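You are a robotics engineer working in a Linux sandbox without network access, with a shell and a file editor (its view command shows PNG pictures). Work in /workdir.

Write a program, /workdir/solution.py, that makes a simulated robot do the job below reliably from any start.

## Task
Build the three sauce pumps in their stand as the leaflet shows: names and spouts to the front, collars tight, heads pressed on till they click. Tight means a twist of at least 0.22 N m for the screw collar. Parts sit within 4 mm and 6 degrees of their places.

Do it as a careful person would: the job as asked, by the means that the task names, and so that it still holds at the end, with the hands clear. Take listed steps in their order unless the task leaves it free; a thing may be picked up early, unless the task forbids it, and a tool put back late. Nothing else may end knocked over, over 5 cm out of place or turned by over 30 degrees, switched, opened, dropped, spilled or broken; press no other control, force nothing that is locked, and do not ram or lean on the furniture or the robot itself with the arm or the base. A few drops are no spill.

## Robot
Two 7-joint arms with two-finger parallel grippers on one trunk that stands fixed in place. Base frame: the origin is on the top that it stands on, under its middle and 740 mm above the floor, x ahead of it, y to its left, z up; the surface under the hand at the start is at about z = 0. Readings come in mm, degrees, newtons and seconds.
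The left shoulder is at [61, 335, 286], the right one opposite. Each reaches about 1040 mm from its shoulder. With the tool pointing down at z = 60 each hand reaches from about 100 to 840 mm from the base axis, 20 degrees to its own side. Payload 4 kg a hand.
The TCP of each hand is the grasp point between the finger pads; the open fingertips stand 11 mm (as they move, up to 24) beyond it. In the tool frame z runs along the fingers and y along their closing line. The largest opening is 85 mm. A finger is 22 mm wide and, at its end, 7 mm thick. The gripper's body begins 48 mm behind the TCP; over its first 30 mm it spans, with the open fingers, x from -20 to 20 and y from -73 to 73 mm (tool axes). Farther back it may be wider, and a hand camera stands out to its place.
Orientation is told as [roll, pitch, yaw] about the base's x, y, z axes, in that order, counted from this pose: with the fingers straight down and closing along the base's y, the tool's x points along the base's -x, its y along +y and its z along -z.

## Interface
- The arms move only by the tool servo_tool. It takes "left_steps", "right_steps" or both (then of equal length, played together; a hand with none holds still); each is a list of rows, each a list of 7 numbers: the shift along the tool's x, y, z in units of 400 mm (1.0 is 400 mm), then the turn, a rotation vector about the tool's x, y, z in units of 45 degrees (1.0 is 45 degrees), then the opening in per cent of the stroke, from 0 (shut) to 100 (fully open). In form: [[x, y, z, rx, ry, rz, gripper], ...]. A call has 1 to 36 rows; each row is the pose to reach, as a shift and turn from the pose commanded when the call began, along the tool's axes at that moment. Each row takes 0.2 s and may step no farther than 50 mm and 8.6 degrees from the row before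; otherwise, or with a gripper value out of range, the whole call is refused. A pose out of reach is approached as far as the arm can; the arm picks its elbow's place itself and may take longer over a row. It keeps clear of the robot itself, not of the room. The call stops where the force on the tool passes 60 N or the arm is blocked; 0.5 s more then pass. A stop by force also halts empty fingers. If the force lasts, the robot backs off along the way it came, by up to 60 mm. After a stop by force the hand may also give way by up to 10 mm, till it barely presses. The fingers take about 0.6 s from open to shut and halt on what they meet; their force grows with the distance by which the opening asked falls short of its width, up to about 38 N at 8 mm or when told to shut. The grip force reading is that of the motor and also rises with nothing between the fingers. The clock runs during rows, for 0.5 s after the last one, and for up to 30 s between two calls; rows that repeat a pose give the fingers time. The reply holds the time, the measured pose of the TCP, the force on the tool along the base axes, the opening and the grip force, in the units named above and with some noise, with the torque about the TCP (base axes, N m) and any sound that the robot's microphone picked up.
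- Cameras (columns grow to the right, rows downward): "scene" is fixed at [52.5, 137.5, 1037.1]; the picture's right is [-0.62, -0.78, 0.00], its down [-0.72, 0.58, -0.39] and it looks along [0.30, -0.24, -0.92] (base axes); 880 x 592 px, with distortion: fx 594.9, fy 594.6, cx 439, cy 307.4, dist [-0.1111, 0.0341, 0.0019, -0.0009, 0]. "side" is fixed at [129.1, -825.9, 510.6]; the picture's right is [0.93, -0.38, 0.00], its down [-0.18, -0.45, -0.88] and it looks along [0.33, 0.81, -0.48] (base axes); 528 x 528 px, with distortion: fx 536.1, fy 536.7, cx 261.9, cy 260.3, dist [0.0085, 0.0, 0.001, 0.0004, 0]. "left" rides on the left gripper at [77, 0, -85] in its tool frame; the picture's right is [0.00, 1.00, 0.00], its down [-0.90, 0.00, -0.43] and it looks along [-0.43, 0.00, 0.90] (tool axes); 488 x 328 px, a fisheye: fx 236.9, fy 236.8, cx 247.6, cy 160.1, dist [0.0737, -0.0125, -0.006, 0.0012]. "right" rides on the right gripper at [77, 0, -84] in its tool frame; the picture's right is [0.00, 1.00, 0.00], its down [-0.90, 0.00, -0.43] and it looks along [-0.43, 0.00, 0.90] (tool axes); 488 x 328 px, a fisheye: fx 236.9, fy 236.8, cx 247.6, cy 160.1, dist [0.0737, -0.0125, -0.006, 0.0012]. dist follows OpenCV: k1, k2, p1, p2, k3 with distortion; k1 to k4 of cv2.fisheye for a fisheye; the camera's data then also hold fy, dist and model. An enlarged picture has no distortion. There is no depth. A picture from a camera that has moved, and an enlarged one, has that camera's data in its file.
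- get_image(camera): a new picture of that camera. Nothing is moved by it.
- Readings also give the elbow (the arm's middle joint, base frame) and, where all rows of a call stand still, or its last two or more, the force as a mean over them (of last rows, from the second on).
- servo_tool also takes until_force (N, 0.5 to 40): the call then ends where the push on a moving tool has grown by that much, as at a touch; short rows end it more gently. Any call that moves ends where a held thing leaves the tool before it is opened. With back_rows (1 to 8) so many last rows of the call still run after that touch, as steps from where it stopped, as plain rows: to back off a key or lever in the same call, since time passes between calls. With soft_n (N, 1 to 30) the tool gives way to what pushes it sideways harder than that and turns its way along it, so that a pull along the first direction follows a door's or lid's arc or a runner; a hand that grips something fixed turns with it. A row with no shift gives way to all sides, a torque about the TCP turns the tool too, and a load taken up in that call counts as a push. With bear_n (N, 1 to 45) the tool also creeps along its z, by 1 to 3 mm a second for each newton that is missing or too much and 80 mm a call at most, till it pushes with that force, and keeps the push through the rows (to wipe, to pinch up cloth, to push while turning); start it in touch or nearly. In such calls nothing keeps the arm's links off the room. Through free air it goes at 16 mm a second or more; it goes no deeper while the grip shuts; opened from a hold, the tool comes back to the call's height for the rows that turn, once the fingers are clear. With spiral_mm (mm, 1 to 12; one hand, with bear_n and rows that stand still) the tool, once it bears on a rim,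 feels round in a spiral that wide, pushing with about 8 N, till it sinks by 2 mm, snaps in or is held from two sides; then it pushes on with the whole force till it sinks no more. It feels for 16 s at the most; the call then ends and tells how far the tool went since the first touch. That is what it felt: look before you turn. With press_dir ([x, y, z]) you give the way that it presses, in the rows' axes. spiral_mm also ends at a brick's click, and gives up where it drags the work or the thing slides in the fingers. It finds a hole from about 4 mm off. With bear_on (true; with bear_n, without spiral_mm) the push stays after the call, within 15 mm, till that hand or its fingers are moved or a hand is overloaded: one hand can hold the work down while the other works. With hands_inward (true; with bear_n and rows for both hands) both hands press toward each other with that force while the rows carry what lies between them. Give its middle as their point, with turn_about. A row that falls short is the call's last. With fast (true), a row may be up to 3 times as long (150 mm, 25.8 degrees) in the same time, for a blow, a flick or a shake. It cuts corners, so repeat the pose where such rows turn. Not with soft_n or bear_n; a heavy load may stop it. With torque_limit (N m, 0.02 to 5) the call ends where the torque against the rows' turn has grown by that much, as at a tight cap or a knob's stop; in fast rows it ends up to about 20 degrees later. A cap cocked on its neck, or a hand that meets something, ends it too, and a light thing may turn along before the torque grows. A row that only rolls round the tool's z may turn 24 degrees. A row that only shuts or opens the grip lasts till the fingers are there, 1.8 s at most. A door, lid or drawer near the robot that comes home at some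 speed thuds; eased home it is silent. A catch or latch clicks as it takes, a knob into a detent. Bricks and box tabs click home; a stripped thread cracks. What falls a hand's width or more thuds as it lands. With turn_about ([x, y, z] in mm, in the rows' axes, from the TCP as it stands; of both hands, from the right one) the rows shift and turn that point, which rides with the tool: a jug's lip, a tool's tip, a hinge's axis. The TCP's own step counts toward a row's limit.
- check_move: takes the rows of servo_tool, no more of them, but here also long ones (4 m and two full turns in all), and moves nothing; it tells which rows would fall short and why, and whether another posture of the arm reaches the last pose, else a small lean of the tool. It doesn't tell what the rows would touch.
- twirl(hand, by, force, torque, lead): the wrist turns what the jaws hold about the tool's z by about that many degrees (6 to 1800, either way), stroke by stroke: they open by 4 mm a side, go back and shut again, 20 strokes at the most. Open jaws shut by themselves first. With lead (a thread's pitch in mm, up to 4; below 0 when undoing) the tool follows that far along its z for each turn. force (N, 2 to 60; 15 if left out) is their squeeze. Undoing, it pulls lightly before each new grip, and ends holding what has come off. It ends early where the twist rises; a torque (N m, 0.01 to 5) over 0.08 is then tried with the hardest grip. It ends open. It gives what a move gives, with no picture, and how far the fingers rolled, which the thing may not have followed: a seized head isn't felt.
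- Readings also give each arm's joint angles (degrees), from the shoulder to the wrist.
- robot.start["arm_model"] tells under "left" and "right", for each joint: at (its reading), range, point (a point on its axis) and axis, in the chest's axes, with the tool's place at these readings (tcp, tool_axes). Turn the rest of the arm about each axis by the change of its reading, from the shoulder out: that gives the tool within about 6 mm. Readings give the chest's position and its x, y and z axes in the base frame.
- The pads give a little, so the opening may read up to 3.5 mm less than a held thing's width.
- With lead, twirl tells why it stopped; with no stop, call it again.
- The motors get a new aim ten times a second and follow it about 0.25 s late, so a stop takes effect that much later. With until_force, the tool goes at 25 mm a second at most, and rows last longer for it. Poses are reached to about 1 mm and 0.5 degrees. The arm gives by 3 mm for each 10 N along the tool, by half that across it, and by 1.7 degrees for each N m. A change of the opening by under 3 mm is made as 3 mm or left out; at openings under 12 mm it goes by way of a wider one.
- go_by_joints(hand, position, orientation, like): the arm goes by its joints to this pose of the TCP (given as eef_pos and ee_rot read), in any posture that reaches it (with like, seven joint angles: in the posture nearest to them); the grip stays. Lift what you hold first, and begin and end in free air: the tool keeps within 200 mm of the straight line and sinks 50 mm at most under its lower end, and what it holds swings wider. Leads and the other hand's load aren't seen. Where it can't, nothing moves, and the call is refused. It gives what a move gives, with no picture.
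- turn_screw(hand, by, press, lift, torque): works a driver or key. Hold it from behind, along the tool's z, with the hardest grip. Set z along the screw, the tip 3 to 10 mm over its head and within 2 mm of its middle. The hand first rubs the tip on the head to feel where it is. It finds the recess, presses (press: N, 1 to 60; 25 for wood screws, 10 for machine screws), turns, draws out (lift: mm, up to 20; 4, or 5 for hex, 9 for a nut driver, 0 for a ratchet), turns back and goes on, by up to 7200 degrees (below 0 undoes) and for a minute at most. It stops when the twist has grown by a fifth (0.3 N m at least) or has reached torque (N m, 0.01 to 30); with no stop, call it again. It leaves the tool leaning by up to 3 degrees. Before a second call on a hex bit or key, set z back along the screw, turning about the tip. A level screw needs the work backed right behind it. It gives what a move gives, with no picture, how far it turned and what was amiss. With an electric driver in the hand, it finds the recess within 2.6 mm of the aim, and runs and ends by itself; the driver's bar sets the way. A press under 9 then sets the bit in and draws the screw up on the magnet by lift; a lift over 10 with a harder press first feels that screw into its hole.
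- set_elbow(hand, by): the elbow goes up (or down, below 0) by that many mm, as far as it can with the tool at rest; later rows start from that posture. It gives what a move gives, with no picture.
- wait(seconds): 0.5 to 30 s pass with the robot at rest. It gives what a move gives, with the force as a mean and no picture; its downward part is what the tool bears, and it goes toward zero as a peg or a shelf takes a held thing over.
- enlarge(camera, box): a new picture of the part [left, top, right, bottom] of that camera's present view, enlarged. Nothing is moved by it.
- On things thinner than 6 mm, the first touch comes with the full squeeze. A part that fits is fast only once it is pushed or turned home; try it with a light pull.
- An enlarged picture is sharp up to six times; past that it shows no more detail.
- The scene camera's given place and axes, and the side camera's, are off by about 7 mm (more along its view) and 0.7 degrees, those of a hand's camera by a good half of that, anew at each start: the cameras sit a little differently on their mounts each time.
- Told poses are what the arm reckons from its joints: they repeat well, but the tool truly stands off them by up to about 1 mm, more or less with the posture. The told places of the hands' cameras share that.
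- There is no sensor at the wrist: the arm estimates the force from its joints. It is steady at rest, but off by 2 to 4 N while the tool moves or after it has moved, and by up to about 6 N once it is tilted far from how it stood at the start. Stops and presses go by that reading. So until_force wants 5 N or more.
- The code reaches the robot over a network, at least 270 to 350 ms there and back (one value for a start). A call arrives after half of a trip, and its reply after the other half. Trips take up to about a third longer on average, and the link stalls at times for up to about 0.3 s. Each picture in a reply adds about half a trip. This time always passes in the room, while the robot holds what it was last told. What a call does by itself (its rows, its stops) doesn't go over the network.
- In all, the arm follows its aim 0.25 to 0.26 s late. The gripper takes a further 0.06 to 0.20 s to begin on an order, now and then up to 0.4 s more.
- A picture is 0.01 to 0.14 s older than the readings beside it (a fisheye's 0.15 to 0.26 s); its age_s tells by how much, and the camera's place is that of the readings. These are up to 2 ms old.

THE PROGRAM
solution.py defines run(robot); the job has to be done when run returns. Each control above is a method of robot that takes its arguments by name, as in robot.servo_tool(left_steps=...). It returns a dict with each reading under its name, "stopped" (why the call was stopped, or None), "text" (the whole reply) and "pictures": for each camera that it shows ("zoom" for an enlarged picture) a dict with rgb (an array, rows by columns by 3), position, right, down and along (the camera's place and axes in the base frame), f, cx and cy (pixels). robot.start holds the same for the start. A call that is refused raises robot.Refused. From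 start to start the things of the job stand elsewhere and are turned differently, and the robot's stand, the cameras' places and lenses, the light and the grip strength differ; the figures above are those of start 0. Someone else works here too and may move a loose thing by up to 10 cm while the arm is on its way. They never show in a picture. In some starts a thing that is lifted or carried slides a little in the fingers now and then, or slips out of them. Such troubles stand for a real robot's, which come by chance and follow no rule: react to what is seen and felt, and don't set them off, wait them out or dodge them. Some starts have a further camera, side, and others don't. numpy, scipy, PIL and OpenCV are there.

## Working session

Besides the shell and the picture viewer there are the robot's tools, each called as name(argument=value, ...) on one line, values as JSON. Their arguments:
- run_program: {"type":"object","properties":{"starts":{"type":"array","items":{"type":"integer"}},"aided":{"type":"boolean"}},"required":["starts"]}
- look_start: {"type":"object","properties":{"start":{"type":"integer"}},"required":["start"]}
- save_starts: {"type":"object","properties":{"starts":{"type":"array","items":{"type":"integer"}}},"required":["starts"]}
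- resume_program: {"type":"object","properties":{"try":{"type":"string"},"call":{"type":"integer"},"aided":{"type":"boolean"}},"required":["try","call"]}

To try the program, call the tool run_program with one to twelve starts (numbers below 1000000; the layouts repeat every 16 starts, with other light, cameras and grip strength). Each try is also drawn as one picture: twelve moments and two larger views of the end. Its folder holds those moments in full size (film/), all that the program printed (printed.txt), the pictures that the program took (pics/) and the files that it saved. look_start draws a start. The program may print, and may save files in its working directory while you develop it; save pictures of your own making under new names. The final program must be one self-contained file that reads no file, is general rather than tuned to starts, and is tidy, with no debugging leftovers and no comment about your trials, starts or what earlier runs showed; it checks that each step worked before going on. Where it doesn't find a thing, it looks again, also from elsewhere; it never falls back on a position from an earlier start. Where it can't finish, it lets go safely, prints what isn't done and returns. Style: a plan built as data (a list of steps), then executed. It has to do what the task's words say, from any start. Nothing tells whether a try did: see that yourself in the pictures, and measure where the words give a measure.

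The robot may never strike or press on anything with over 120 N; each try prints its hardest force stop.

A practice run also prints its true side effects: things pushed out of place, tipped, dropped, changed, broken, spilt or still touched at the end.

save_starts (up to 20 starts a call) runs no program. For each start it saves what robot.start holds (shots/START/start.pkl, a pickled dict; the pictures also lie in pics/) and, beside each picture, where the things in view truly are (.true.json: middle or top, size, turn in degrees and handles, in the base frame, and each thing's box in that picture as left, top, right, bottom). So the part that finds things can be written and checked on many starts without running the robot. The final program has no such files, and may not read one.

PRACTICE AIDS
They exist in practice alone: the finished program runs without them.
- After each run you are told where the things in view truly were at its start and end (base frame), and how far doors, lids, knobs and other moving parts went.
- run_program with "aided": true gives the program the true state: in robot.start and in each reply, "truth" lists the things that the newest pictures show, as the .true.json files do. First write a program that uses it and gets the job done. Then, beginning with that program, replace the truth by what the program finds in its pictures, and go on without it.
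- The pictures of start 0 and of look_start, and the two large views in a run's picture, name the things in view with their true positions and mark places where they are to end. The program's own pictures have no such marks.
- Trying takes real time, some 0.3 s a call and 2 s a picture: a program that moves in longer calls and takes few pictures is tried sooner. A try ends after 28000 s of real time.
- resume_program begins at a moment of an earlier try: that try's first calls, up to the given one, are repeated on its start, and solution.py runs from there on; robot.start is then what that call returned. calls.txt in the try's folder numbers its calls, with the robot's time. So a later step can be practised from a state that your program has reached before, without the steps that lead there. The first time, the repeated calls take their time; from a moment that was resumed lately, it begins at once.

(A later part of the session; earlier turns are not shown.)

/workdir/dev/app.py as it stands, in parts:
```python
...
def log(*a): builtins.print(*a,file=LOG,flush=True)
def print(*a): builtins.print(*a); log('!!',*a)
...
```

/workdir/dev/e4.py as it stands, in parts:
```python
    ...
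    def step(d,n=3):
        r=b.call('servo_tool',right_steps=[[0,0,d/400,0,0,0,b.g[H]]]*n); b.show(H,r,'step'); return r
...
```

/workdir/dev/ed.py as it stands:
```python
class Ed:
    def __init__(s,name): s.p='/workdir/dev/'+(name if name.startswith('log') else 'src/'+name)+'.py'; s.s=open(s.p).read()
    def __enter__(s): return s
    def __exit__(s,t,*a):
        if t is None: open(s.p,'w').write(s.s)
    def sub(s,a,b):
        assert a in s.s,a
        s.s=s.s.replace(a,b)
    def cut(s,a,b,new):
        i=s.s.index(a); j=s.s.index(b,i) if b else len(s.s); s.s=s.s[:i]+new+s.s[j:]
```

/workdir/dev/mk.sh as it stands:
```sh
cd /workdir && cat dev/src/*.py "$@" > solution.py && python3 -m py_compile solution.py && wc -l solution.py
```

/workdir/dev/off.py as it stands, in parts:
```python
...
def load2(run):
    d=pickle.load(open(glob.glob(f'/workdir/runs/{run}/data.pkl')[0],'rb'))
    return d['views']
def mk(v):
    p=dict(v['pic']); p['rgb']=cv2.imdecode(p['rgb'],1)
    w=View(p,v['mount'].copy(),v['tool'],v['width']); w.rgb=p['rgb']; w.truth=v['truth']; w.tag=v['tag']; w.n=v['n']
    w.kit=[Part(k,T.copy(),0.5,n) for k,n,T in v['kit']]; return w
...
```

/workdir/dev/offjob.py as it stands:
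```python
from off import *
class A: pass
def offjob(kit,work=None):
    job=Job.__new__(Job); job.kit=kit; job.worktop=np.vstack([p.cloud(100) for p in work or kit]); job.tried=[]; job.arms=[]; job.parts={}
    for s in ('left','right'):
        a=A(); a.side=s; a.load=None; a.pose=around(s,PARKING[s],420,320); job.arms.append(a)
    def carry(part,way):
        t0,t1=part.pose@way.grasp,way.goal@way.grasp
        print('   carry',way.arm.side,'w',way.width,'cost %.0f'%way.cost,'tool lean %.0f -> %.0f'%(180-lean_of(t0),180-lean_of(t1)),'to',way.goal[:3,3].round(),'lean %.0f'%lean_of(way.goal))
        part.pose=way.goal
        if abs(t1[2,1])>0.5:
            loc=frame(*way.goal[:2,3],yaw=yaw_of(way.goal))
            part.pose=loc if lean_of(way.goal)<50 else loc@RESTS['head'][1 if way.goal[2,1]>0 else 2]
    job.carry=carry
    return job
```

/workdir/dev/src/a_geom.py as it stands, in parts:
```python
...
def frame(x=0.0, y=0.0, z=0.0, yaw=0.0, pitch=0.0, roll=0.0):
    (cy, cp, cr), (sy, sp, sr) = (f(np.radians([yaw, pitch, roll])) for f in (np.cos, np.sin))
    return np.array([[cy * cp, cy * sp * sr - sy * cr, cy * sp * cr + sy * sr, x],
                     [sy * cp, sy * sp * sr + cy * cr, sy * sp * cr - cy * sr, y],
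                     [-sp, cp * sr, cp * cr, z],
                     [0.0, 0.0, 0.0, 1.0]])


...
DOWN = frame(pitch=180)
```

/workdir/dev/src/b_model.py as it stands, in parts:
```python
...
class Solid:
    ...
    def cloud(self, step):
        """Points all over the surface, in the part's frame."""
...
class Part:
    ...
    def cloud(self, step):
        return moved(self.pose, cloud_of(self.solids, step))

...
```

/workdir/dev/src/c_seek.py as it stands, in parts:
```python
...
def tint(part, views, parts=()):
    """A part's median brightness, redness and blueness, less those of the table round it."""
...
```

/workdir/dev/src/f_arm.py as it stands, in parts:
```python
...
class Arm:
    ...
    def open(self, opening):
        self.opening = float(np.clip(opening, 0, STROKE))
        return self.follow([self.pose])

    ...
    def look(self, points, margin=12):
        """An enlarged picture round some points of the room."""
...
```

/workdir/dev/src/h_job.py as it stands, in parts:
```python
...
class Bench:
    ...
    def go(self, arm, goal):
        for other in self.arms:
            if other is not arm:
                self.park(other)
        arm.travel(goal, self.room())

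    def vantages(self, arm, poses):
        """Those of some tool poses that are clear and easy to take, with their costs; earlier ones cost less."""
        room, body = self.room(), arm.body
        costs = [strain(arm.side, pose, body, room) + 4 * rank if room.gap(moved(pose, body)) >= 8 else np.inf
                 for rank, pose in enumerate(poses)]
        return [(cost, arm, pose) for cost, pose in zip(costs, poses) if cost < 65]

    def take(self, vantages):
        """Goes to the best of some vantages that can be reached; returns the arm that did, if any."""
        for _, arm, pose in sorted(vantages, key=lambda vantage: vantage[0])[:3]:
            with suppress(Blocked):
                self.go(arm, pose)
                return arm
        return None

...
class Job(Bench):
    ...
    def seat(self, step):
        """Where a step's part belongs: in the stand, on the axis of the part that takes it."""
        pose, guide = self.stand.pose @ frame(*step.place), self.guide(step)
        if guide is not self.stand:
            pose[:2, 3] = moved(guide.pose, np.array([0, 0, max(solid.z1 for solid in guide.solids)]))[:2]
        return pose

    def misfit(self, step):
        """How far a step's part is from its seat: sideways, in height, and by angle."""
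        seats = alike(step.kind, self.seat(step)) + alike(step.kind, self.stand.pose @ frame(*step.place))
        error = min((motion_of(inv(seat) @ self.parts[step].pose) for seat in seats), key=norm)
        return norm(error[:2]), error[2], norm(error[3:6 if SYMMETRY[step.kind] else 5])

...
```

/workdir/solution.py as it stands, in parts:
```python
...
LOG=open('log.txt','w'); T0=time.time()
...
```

```bash
cd /workdir && grep -h "refit pick 2 True pan" runs/02[0-5]_start*/log.txt | sed 's/.*\[\(.*\)\] yaw.*lean \([0-9.]*\) sc.*/\1 \2/' | awk '{printf "%s/%s ", $3, $4}'; echo; cat > /tmp/e.py <<'E'
import sys; sys.path.insert(0,'dev')
from ed import Ed
with Ed('h_job') as e:
    e.sub("""                poses = [faces[quarter] @ frame(yaw=skew) @ frame(out, 0, height, 180) @ DOWN
                         for out, height in ((70, 110), (30, 120), (60, 180), (-5, 140)) for skew in (0, 30, -30)]
                if self.take(self.vantages(arm, poses)):
""","""                if self.confront(arm, faces[quarter]):
""")
    e.sub("""    def scan(self, radius=420):
""","""    def confront(self, arm, pose):
        \"\"\"Goes where the camera looks at a thing from its front; tells whether it got there.\"\"\"
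        poses = [pose @ frame(yaw=skew) @ frame(out, 0, height, 180) @ DOWN
                 for out, height in ((70, 110), (30, 120), (60, 180), (-5, 140)) for skew in (0, 30, -30)]
        return self.take(self.vantages(arm, poses)) is not None

    def scan(self, radius=420):
""")
    e.sub("""        \"\"\"Looks at a part from two places; returns its misfit.\"\"\"
""","""        \"\"\"Looks at a part from two places; returns its misfit. The pan's height shows only from the front.\"\"\"
""")
    e.sub("""        self.go(arm, tool)
        views = [arm.look(part.cloud(100))]
""","""        if step.kind != "pan" or not self.confront(arm, self.seat(step)):
            self.go(arm, tool)
        views = [arm.look(part.cloud(100))]
""")
E
python /tmp/e.py; cd dev; python - <<'E'
from offjob import *
vs=load2('030_start109'); W=[mk(v) for v in vs[7:15]]; pan=[p for p in W[0].kit if p.kind=='pan'][0]
print(tint(pan,[W[0],W[1]]),tint(pan,[W[6],W[1]]),tint(pan,[W[7],W[1]]))
E
```

```text
0./0.0 0./0.0 0./0.0 0./0.0 0./0.0 0./0.0 0./0.0 0./0.0 0./0.0 0./0.0 0./0.0 0./0.0 0./0.0 0./0.0 0./0.0 0./0.0 0./0.0 0./0.0 0./0.0 0./0.0 0./0.0 0./0.0 0./0.0 0./0.0 0./0.0 0./0.0 0./0.0 0./0.0 0./0.0 0./0.0 0./0.0 0./0.0 0./0.0 0./0.0 0./0.0 
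[-0.64 -0.05  0.12] [-0.6  -0.14  0.26] [-0.64 -0.12  0.22]
```

```bash
cd /workdir && python - <<'E'
import glob,re,collections,numpy as np
D=collections.defaultdict(list)
for f in sorted(glob.glob('runs/02[25]_start*/log.txt')):
    k=None
    for l in open(f):
        if l.startswith('==== STEP'): k=l.split()[3]
        if l.startswith('  misfit'): D[k].append(([float(x) for x in re.findall(r'-?\d+\.\d*',l)],f[5:17]))
for k,v in D.items():
    a=np.abs([x for x,_ in v]); print(k,len(a),'aside',np.sort(a[:,0])[-4:],v[a[:,0].argmax()][1],'height',np.sort(a[:,1])[-4:],'angle',np.sort(a[:,2])[-4:])
E
```

```text
crock 48 aside [1.1 1.1 1.1 1.7] 025_start111 height [0.4 0.6 0.9 1.4] angle [0.8 0.8 1.  1. ]
barrel 48 aside [1.1 1.1 1.4 1.5] 025_start108 height [0.4 0.5 0.6 1.1] angle [0. 0. 0. 0.]
collar 48 aside [2.  2.2 2.5 2.5] 022_start102 height [0. 0. 0. 0.] angle [0. 0. 0. 0.]
plunger 48 aside [1.5 1.5 1.5 1.7] 022_start100 height [1.6 1.8 1.8 1.8] angle [0. 0. 0. 0.]
head 43 aside [1.5 1.6 1.6 1.9] 022_start103 height [1.5 1.5 1.7 2. ] angle [1.9 1.9 1.9 3.5]
pan 14 aside [1.5 1.9 2.1 3.3] 025_start113 height [0.4 0.5 0.5 0.6] angle [0.3 0.4 0.4 0.4]
```

```bash
cd /workdir && sh dev/mk.sh && grep -c "LOG\|pickle" solution.py; awk 'length>120' solution.py | wc -l; md5sum solution.py
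```

```text
1831 solution.py
0
0
dfd82d8e0677ffe3de95cbca25abedec  solution.py
```

run_program(starts=[124,125,126,127,128,129,130,133])

```text
start 124: the program ran to its end; ended at 1461 s after 637 calls; force stops 0; side effects: none; picture: runs/031_start124/film.png
truly, at the start (base frame, mm): pump stand middle [404.0, -123.0, 13.0], turned -91.0 degrees; steak crock middle [471.0, 214.0, 39.0], turned -117.0 degrees; pump barrel middle [204.0, -170.0, 45.0], turned -77.0 degrees; pump plunger middle [386.0, -391.0, 30.0], turned -84.0 degrees; chili crock middle [178.0, -36.0, 39.0], turned -11.0 degrees; pump barrel middle [544.0, -511.0, 45.0], turned -72.0 degrees; pump plunger middle [451.0, -384.0, 30.0], turned -84.0 degrees; mustard crock middle [590.0, 202.0, 39.0], turned 23.0 degrees; pump barrel middle [214.0, -427.0, 45.0], turned -156.0 degrees; pump plunger middle [517.0, -376.0, 30.0], turned -84.0 degrees; drip pan middle [288.0, -106.0, 9.0], turned -92.0 degrees; screw collar middle [413.0, 102.0, 9.0], turned 113.0 degrees; pump head middle [236.0, -285.0, 11.0], turned -114.0 degrees; screw collar middle [236.0, 80.0, 9.0], turned -93.0 degrees; pump head middle [380.0, -294.0, 11.0], turned -92.0 degrees; screw collar middle [320.0, 127.0, 9.0], turned 56.0 degrees
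truly, at the end (base frame, mm): pump stand middle [404.0, -123.0, 13.0], turned -91.0 degrees; steak crock middle [431.0, -36.0, 47.0], turned -90.0 degrees; pump barrel middle [431.0, -37.0, 63.0], turned -105.0 degrees; pump plunger middle [431.0, -123.0, 113.0], turned 29.0 degrees; chili crock middle [430.0, -123.0, 47.0], turned -90.0 degrees; pump barrel middle [430.0, -211.0, 63.0], turned -163.0 degrees; pump plunger middle [431.0, -37.0, 113.0], turned 44.0 degrees; mustard crock middle [430.0, -211.0, 47.0], turned -90.0 degrees; pump barrel middle [431.0, -123.0, 63.0], turned -153.0 degrees; pump plunger middle [430.0, -210.0, 113.0], turned 14.0 degrees; drip pan middle [364.0, -122.0, 15.0], turned -91.0 degrees; screw collar middle [431.0, -36.0, 84.0], turned 97.0 degrees; pump head middle [406.0, -210.0, 141.0], turned -91.0 degrees; screw collar middle [430.0, -123.0, 84.0], turned -163.0 degrees; pump head middle [407.0, -37.0, 141.0], turned -91.0 degrees; screw collar middle [430.0, -211.0, 84.0], turned -93.0 degrees
drip pan: the fingers did not close on it
drip pan: it is not where it was
All three pumps are built.

start 125: the program ran to its end; ended at 1461 s after 653 calls; force stops 0; side effects: none; picture: runs/031_start125/film.png
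truly, at the start (base frame, mm): pump stand middle [432.0, -212.0, 13.0], turned -92.0 degrees; steak crock middle [227.0, 171.0, 39.0], turned -98.0 degrees; pump barrel middle [241.0, -504.0, 45.0], turned 144.0 degrees; pump plunger middle [353.0, -456.0, 30.0], turned -102.0 degrees; chili crock middle [180.0, 45.0, 39.0], turned -127.0 degrees; pump barrel middle [555.0, -499.0, 45.0], turned -99.0 degrees; pump plunger middle [418.0, -469.0, 30.0], turned -102.0 degrees; mustard crock middle [550.0, 92.0, 39.0], turned 6.0 degrees; pump barrel middle [640.0, -525.0, 45.0], turned -12.0 degrees; pump plunger middle [482.0, -483.0, 30.0], turned -102.0 degrees; drip pan middle [187.0, -185.0, 9.0], turned -67.0 degrees; screw collar middle [447.0, 1.0, 9.0], turned -66.0 degrees; pump head middle [226.0, -352.0, 11.0], turned -101.0 degrees; screw collar middle [351.0, -15.0, 9.0], turned 164.0 degrees; pump head middle [403.0, -396.0, 11.0], turned -105.0 degrees; screw collar middle [403.0, 116.0, 9.0], turned -125.0 degrees
truly, at the end (base frame, mm): pump stand middle [432.0, -211.0, 13.0], turned -92.0 degrees; steak crock middle [460.0, -125.0, 47.0], turned -92.0 degrees; pump barrel middle [458.0, -213.0, 63.0], turned 127.0 degrees; pump plunger middle [460.0, -126.0, 113.0], turned 27.0 degrees; chili crock middle [458.0, -212.0, 47.0], turned -91.0 degrees; pump barrel middle [460.0, -126.0, 63.0], turned -130.0 degrees; pump plunger middle [458.0, -213.0, 113.0], turned 12.0 degrees; mustard crock middle [455.0, -300.0, 47.0], turned -92.0 degrees; pump barrel middle [455.0, -300.0, 63.0], turned 120.0 degrees; pump plunger middle [455.0, -300.0, 113.0], turned 178.0 degrees; drip pan middle [391.0, -211.0, 15.0], turned -92.0 degrees; screw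 collar middle [458.0, -212.0, 84.0], turned -168.0 degrees; pump head middle [431.0, -299.0, 142.0], turned -92.0 degrees; screw collar middle [460.0, -125.0, 84.0], turned 23.0 degrees; pump head middle [436.0, -125.0, 141.0], turned -93.0 degrees; screw collar middle [455.0, -300.0, 84.0], turned 115.0 degrees
steak collar: the fingers did not close on it
steak collar: it is not where it was
All three pumps are built.

start 126: the program ran to its end; ended at 1344 s after 615 calls; force stops 0; side effects: none; picture: runs/031_start126/film.png
truly, at the start (base frame, mm): pump stand middle [394.0, -519.0, 13.0], turned -94.0 degrees; steak crock middle [604.0, -147.0, 39.0], turned 10.0 degrees; pump barrel middle [237.0, -868.0, 45.0], turned -32.0 degrees; pump plunger middle [385.0, -776.0, 30.0], turned -87.0 degrees; chili crock middle [234.0, -172.0, 39.0], turned -105.0 degrees; pump barrel middle [302.0, -817.0, 45.0], turned 92.0 degrees; pump plunger middle [451.0, -773.0, 30.0], turned -87.0 degrees; mustard crock middle [473.0, -263.0, 39.0], turned -56.0 degrees; pump barrel middle [213.0, -733.0, 45.0], turned 129.0 degrees; pump plunger middle [517.0, -769.0, 30.0], turned -87.0 degrees; drip pan middle [190.0, -526.0, 9.0], turned -119.0 degrees; screw collar middle [387.0, -225.0, 9.0], turned -94.0 degrees; pump head middle [307.0, -706.0, 11.0], turned -103.0 degrees; screw collar middle [297.0, -320.0, 9.0], turned -63.0 degrees; pump head middle [409.0, -695.0, 11.0], turned -88.0 degrees; screw collar middle [222.0, -309.0, 9.0], turned -104.0 degrees
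truly, at the end (base frame, mm): pump stand middle [394.0, -519.0, 13.0], turned -94.0 degrees; steak crock middle [424.0, -433.0, 47.0], turned -94.0 degrees; pump barrel middle [414.0, -609.0, 63.0], turned -110.0 degrees; pump plunger middle [425.0, -433.0, 113.0], turned -18.0 degrees; chili crock middle [419.0, -521.0, 47.0], turned -93.0 degrees; pump barrel middle [419.0, -522.0, 63.0], turned 90.0 degrees; pump plunger middle [419.0, -522.0, 113.0], turned -34.0 degrees; mustard crock middle [414.0, -609.0, 47.0], turned -93.0 degrees; pump barrel middle [425.0, -433.0, 63.0], turned 110.0 degrees; pump plunger middle [414.0, -610.0, 113.0], turned -168.0 degrees; drip pan middle [354.0, -517.0, 15.0], turned -93.0 degrees; screw collar middle [414.0, -609.0, 84.0], turned -31.0 degrees; pump head middle [395.0, -520.0, 141.0], turned -94.0 degrees; screw collar middle [424.0, -433.0, 84.0], turned 104.0 degrees; pump head middle [401.0, -431.0, 141.0], turned -94.0 degrees; screw collar middle [419.0, -521.0, 84.0], turned 138.0 degrees
All three pumps are built.

start 127: the program ran to its end; ended at 2198 s after 852 calls; force stops 0; side effects: none; picture: runs/031_start127/film.png
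truly, at the start (base frame, mm): pump stand middle [435.0, 35.0, 13.0], turned -97.0 degrees; steak crock middle [507.0, 300.0, 39.0], turned 38.0 degrees; pump barrel middle [284.0, -265.0, 45.0], turned -28.0 degrees; pump plunger middle [375.0, -266.0, 30.0], turned -98.0 degrees; chili crock middle [218.0, 97.0, 39.0], turned 72.0 degrees; pump barrel middle [595.0, -302.0, 45.0], turned -130.0 degrees; pump plunger middle [440.0, -275.0, 30.0], turned -98.0 degrees; mustard crock middle [206.0, 317.0, 39.0], turned -151.0 degrees; pump barrel middle [438.0, -404.0, 45.0], turned 160.0 degrees; pump plunger middle [506.0, -284.0, 30.0], turned -98.0 degrees; drip pan middle [202.0, -90.0, 9.0], turned -174.0 degrees; screw collar middle [410.0, 231.0, 9.0], turned -66.0 degrees; pump head middle [228.0, -157.0, 11.0], turned -87.0 degrees; screw collar middle [246.0, 193.0, 9.0], turned -75.0 degrees; pump head middle [388.0, -198.0, 11.0], turned -109.0 degrees; screw collar middle [331.0, 273.0, 9.0], turned -57.0 degrees
truly, at the end (base frame, mm): pump stand middle [435.0, 35.0, 13.0], turned -97.0 degrees; steak crock middle [472.0, 120.0, 47.0], turned -96.0 degrees; pump barrel middle [471.0, 119.0, 63.0], turned -67.0 degrees; pump plunger middle [472.0, 120.0, 113.0], turned 52.0 degrees; chili crock middle [461.0, 32.0, 47.0], turned -96.0 degrees; pump barrel middle [462.0, 32.0, 63.0], turned 150.0 degrees; pump plunger middle [462.0, 32.0, 114.0], turned 38.0 degrees; mustard crock middle [450.0, -56.0, 47.0], turned -97.0 degrees; pump barrel middle [450.0, -56.0, 63.0], turned 113.0 degrees; pump plunger middle [450.0, -57.0, 113.0], turned 53.0 degrees; drip pan middle [202.0, -90.0, 9.0], turned -174.0 degrees; screw collar middle [472.0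, 120.0, 84.0], turned -165.0 degrees; pump head middle [228.0, -157.0, 11.0], turned -87.0 degrees; screw collar middle [461.0, 32.0, 84.0], turned 106.0 degrees; pump head middle [448.0, 122.0, 141.0], turned -97.0 degrees; screw collar middle [450.0, -56.0, 84.0], turned -31.0 degrees
chili head: it slipped from the fingers
chili head: it is nowhere to be seen
chili head: it is nowhere to be seen
chili head: it is nowhere to be seen
chili head: it is nowhere to be seen
chili head: it is nowhere to be seen
chili head: it is nowhere to be seen
chili head: it is nowhere to be seen
Not done: chili head, mustard head, drip pan

start 128: the program ran to its end; ended at 1499 s after 650 calls; force stops 0; side effects: none; picture: runs/031_start128/film.png
truly, at the start (base frame, mm): pump stand middle [452.0, -25.0, 13.0], turned -90.0 degrees; steak crock middle [512.0, 288.0, 39.0], turned 87.0 degrees; pump barrel middle [637.0, -300.0, 45.0], turned 135.0 degrees; pump plunger middle [263.0, -255.0, 30.0], turned -103.0 degrees; chili crock middle [494.0, 170.0, 39.0], turned 82.0 degrees; pump barrel middle [214.0, -397.0, 45.0], turned -54.0 degrees; pump plunger middle [327.0, -271.0, 30.0], turned -103.0 degrees; mustard crock middle [424.0, 379.0, 39.0], turned -153.0 degrees; pump barrel middle [554.0, -322.0, 45.0], turned -178.0 degrees; pump plunger middle [391.0, -286.0, 30.0], turned -103.0 degrees; drip pan middle [180.0, -39.0, 9.0], turned -121.0 degrees; screw collar middle [394.0, 187.0, 9.0], turned 70.0 degrees; pump head middle [325.0, -140.0, 11.0], turned -86.0 degrees; screw collar middle [255.0, 160.0, 9.0], turned -68.0 degrees; pump head middle [401.0, -202.0, 11.0], turned -88.0 degrees; screw collar middle [308.0, 319.0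, 9.0], turned -147.0 degrees
truly, at the end (base frame, mm): pump stand middle [452.0, -25.0, 13.0], turned -90.0 degrees; steak crock middle [478.0, 62.0, 47.0], turned -90.0 degrees; pump barrel middle [478.0, -25.0, 63.0], turned 49.0 degrees; pump plunger middle [479.0, -114.0, 113.0], turned -44.0 degrees; chili crock middle [478.0, -25.0, 47.0], turned -90.0 degrees; pump barrel middle [478.0, -114.0, 63.0], turned 21.0 degrees; pump plunger middle [478.0, -25.0, 113.0], turned -106.0 degrees; mustard crock middle [478.0, -114.0, 47.0], turned -90.0 degrees; pump barrel middle [479.0, 63.0, 63.0], turned 107.0 degrees; pump plunger middle [479.0, 63.0, 113.0], turned 30.0 degrees; drip pan middle [412.0, -23.0, 15.0], turned 90.0 degrees; screw collar middle [478.0, 62.0, 84.0], turned -70.0 degrees; pump head middle [455.0, 63.0, 141.0], turned -90.0 degrees; screw collar middle [478.0, -25.0, 84.0], turned 131.0 degrees; pump head middle [454.0, -25.0, 141.0], turned -89.0 degrees; screw collar middle [478.0, -114.0, 84.0], turned 82.0 degrees
steak collar: the fingers did not close on it
steak collar: it is not where it was
All three pumps are built.

start 129: the program ran to its end; ended at 1381 s after 625 calls; force stops 0; side effects: none; picture: runs/031_start129/film.png
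truly, at the start (base frame, mm): pump stand middle [414.0, -355.0, 13.0], turned 90.0 degrees; steak crock middle [472.0, -163.0, 39.0], turned -30.0 degrees; pump barrel middle [201.0, -782.0, 45.0], turned 117.0 degrees; pump plunger middle [359.0, -695.0, 30.0], turned -90.0 degrees; chili crock middle [615.0, -105.0, 39.0], turned -2.0 degrees; pump barrel middle [560.0, -684.0, 45.0], turned -79.0 degrees; pump plunger middle [425.0, -695.0, 30.0], turned -90.0 degrees; mustard crock middle [480.0, -37.0, 39.0], turned 7.0 degrees; pump barrel middle [245.0, -626.0, 45.0], turned -131.0 degrees; pump plunger middle [491.0, -694.0, 30.0], turned -90.0 degrees; drip pan middle [145.0, -463.0, 9.0], turned -155.0 degrees; screw collar middle [384.0, -125.0, 9.0], turned -73.0 degrees; pump head middle [320.0, -555.0, 11.0], turned 164.0 degrees; screw collar middle [304.0, -247.0, 9.0], turned 88.0 degrees; pump head middle [400.0, -574.0, 11.0], turned -108.0 degrees; screw collar middle [228.0, -148.0, 9.0], turned -53.0 degrees
truly, at the end (base frame, mm): pump stand middle [414.0, -355.0, 13.0], turned 90.0 degrees; steak crock middle [388.0, -443.0, 47.0], turned 91.0 degrees; pump barrel middle [389.0, -266.0, 63.0], turned 88.0 degrees; pump plunger middle [387.0, -355.0, 113.0], turned -1.0 degrees; chili crock middle [388.0, -355.0, 47.0], turned 90.0 degrees; pump barrel middle [387.0, -355.0, 63.0], turned -179.0 degrees; pump plunger middle [387.0, -443.0, 113.0], turned -15.0 degrees; mustard crock middle [388.0, -266.0, 47.0], turned 90.0 degrees; pump barrel middle [387.0, -443.0, 63.0], turned 31.0 degrees; pump plunger middle [389.0, -266.0, 114.0], turned -166.0 degrees; drip pan middle [452.0, -354.0, 15.0], turned -90.0 degrees; screw collar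 middle [388.0, -355.0, 84.0], turned -176.0 degrees; pump head middle [411.0, -355.0, 141.0], turned 90.0 degrees; screw collar middle [388.0, -443.0, 84.0], turned -130.0 degrees; pump head middle [411.0, -443.0, 141.0], turned 91.0 degrees; screw collar middle [388.0, -266.0, 84.0], turned 97.0 degrees
All three pumps are built.

start 130: the program ran to its end; ended at 1472 s after 639 calls; force stops 0; side effects: none; picture: runs/031_start130/film.png
truly, at the start (base frame, mm): pump stand middle [454.0, -32.0, 13.0], turned -88.0 degrees; steak crock middle [382.0, 345.0, 39.0], turned 70.0 degrees; pump barrel middle [229.0, -153.0, 45.0], turned 167.0 degrees; pump plunger middle [367.0, -275.0, 30.0], turned -83.0 degrees; chili crock middle [313.0, 79.0, 39.0], turned -63.0 degrees; pump barrel middle [607.0, -299.0, 45.0], turned 168.0 degrees; pump plunger middle [433.0, -267.0, 30.0], turned -83.0 degrees; mustard crock middle [427.0, 177.0, 39.0], turned 149.0 degrees; pump barrel middle [604.0, -370.0, 45.0], turned -39.0 degrees; pump plunger middle [498.0, -258.0, 30.0], turned -83.0 degrees; drip pan middle [151.0, 41.0, 9.0], turned 94.0 degrees; screw collar middle [461.0, 267.0, 9.0], turned 96.0 degrees; pump head middle [311.0, -136.0, 11.0], turned -106.0 degrees; screw collar middle [323.0, 209.0, 9.0], turned 33.0 degrees; pump head middle [388.0, -203.0, 11.0], turned -97.0 degrees; screw collar middle [240.0, 249.0, 9.0], turned -84.0 degrees
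truly, at the end (base frame, mm): pump stand middle [454.0, -32.0, 13.0], turned -88.0 degrees; steak crock middle [476.0, 57.0, 47.0], turned -87.0 degrees; pump barrel middle [476.0, 57.0, 63.0], turned 109.0 degrees; pump plunger middle [483.0, -118.0, 113.0], turned 33.0 degrees; chili crock middle [480.0, -31.0, 47.0], turned -87.0 degrees; pump barrel middle [480.0, -31.0, 63.0], turned 70.0 degrees; pump plunger middle [480.0, -31.0, 113.0], turned 32.0 degrees; mustard crock middle [483.0, -119.0, 47.0], turned -87.0 degrees; pump barrel middle [483.0, -118.0, 63.0], turned -127.0 degrees; pump plunger middle [477.0, 57.0, 113.0], turned -13.0 degrees; drip pan middle [415.0, -32.0, 15.0], turned -88.0 degrees; screw collar middle [480.0, -31.0, 84.0], turned -167.0 degrees; pump head middle [453.0, 57.0, 141.0], turned -89.0 degrees; screw collar middle [476.0, 57.0, 84.0], turned 72.0 degrees; pump head middle [456.0, -32.0, 141.0], turned -87.0 degrees; screw collar middle [483.0, -119.0, 84.0], turned 146.0 degrees
All three pumps are built.

start 133: the program ran to its end; ended at 1443 s after 629 calls; force stops 0; side effects: none; picture: runs/031_start133/film.png
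truly, at the start (base frame, mm): pump stand middle [448.0, 25.0, 13.0], turned -87.0 degrees; steak crock middle [235.0, 305.0, 39.0], turned 170.0 degrees; pump barrel middle [642.0, -322.0, 45.0], turned 108.0 degrees; pump plunger middle [336.0, -158.0, 30.0], turned -91.0 degrees; chili crock middle [492.0, 307.0, 39.0], turned 67.0 degrees; pump barrel middle [308.0, 26.0, 45.0], turned 59.0 degrees; pump plunger middle [402.0, -159.0, 30.0], turned -91.0 degrees; mustard crock middle [665.0, 267.0, 39.0], turned -140.0 degrees; pump barrel middle [528.0, -286.0, 45.0], turned -122.0 degrees; pump plunger middle [468.0, -160.0, 30.0], turned -91.0 degrees; drip pan middle [150.0, -4.0, 9.0], turned 88.0 degrees; screw collar middle [400.0, 338.0, 9.0], turned -69.0 degrees; pump head middle [219.0, -229.0, 11.0], turned -47.0 degrees; screw collar middle [260.0, 176.0, 9.0], turned -65.0 degrees; pump head middle [316.0, -88.0, 11.0], turned -62.0 degrees; screw collar middle [429.0, 227.0, 9.0], turned -91.0 degrees
truly, at the end (base frame, mm): pump stand middle [447.0, 25.0, 13.0], turned -87.0 degrees; steak crock middle [468.0, 115.0, 47.0], turned -87.0 degrees; pump barrel middle [477.0, -61.0, 63.0], turned 7.0 degrees; pump plunger middle [477.0, -61.0, 113.0], turned -28.0 degrees; chili crock middle [473.0, 27.0, 47.0], turned -86.0 degrees; pump barrel middle [468.0, 115.0, 63.0], turned -162.0 degrees; pump plunger middle [472.0, 26.0, 113.0], turned -71.0 degrees; mustard crock middle [477.0, -61.0, 47.0], turned -86.0 degrees; pump barrel middle [473.0, 27.0, 63.0], turned -58.0 degrees; pump plunger middle [468.0, 115.0, 113.0], turned -29.0 degrees; drip pan middle [408.0, 21.0, 15.0], turned -86.0 degrees; screw collar middle [477.0, -61.0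, 84.0], turned -150.0 degrees; pump head middle [453.0, -62.0, 141.0], turned -87.0 degrees; screw collar middle [473.0, 27.0, 84.0], turned 19.0 degrees; pump head middle [444.0, 113.0, 141.0], turned -87.0 degrees; screw collar middle [468.0, 115.0, 84.0], turned -24.0 degrees
mustard crock: the left arm finds no clear way
mustard crock: its name can't be made out where it stood
All three pumps are built.
```

```bash
cd /workdir; ls; ls runs | tail -12; ls runs/031_start127 runs/031_start127/pics | head -120; cat runs/031_start127/printed.txt
```

```text
__pycache__
dev
log.txt
pics
runs
shots
solution.py
start0
v
029_start121
029_start122
029_start123
030_start109
031_start124
031_start125
031_start126
031_start127
031_start128
031_start129
031_start130
031_start133
runs/031_start127:
calls.txt
film
film.png
pics
printed.txt
solution.py

runs/031_start127/pics:
000_left.json
000_left.png
000_right.json
000_right.png
000_scene.json
000_scene.png
000_side.json
000_side.png
009_zoom.json
009_zoom.png
010_zoom.json
010_zoom.png
012_zoom.json
012_zoom.png
013_zoom.json
013_zoom.png
016_zoom.json
016_zoom.png
017_zoom.json
017_zoom.png
022_zoom.json
022_zoom.png
023_zoom.json
023_zoom.png
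025_zoom.json
025_zoom.png
027_zoom.json
027_zoom.png
029_zoom.json
029_zoom.png
030_zoom.json
030_zoom.png
033_zoom.json
033_zoom.png
034_zoom.json
034_zoom.png
036_zoom.json
036_zoom.png
037_zoom.json
037_zoom.png
040_zoom.json
040_zoom.png
041_zoom.json
041_zoom.png
047_zoom.json
047_zoom.png
048_zoom.json
048_zoom.png
050_zoom.json
050_zoom.png
051_zoom.json
051_zoom.png
054_zoom.json
054_zoom.png
055_zoom.json
055_zoom.png
057_zoom.json
057_zoom.png
058_zoom.json
058_zoom.png
062_zoom.json
062_zoom.png
063_zoom.json
063_zoom.png
066_zoom.json
066_zoom.png
067_zoom.json
067_zoom.png
072_zoom.json
072_zoom.png
073_zoom.json
073_zoom.png
076_zoom.json
076_zoom.png
077_zoom.json
077_zoom.png
079_zoom.json
079_zoom.png
080_zoom.json
080_zoom.png
084_zoom.json
084_zoom.png
085_zoom.json
085_zoom.png
087_zoom.json
087_zoom.png
088_zoom.json
088_zoom.png
092_zoom.json
092_zoom.png
093_zoom.json
093_zoom.png
101_zoom.json
101_zoom.png
103_zoom.json
103_zoom.png
106_zoom.json
106_zoom.png
109_zoom.json
109_zoom.png
111_zoom.json
111_zoom.png
114_zoom.json
114_zoom.png
126_zoom.json
126_zoom.png
128_zoom.json
128_zoom.png
138_zoom.json
138_zoom.png
140_zoom.json
chili head: it slipped from the fingers
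chili head: it is nowhere to be seen
chili head: it is nowhere to be seen
chili head: it is nowhere to be seen
chili head: it is nowhere to be seen
chili head: it is nowhere to be seen
chili head: it is nowhere to be seen
chili head: it is nowhere to be seen
Not done: chili head, mustard head, drip pan
```

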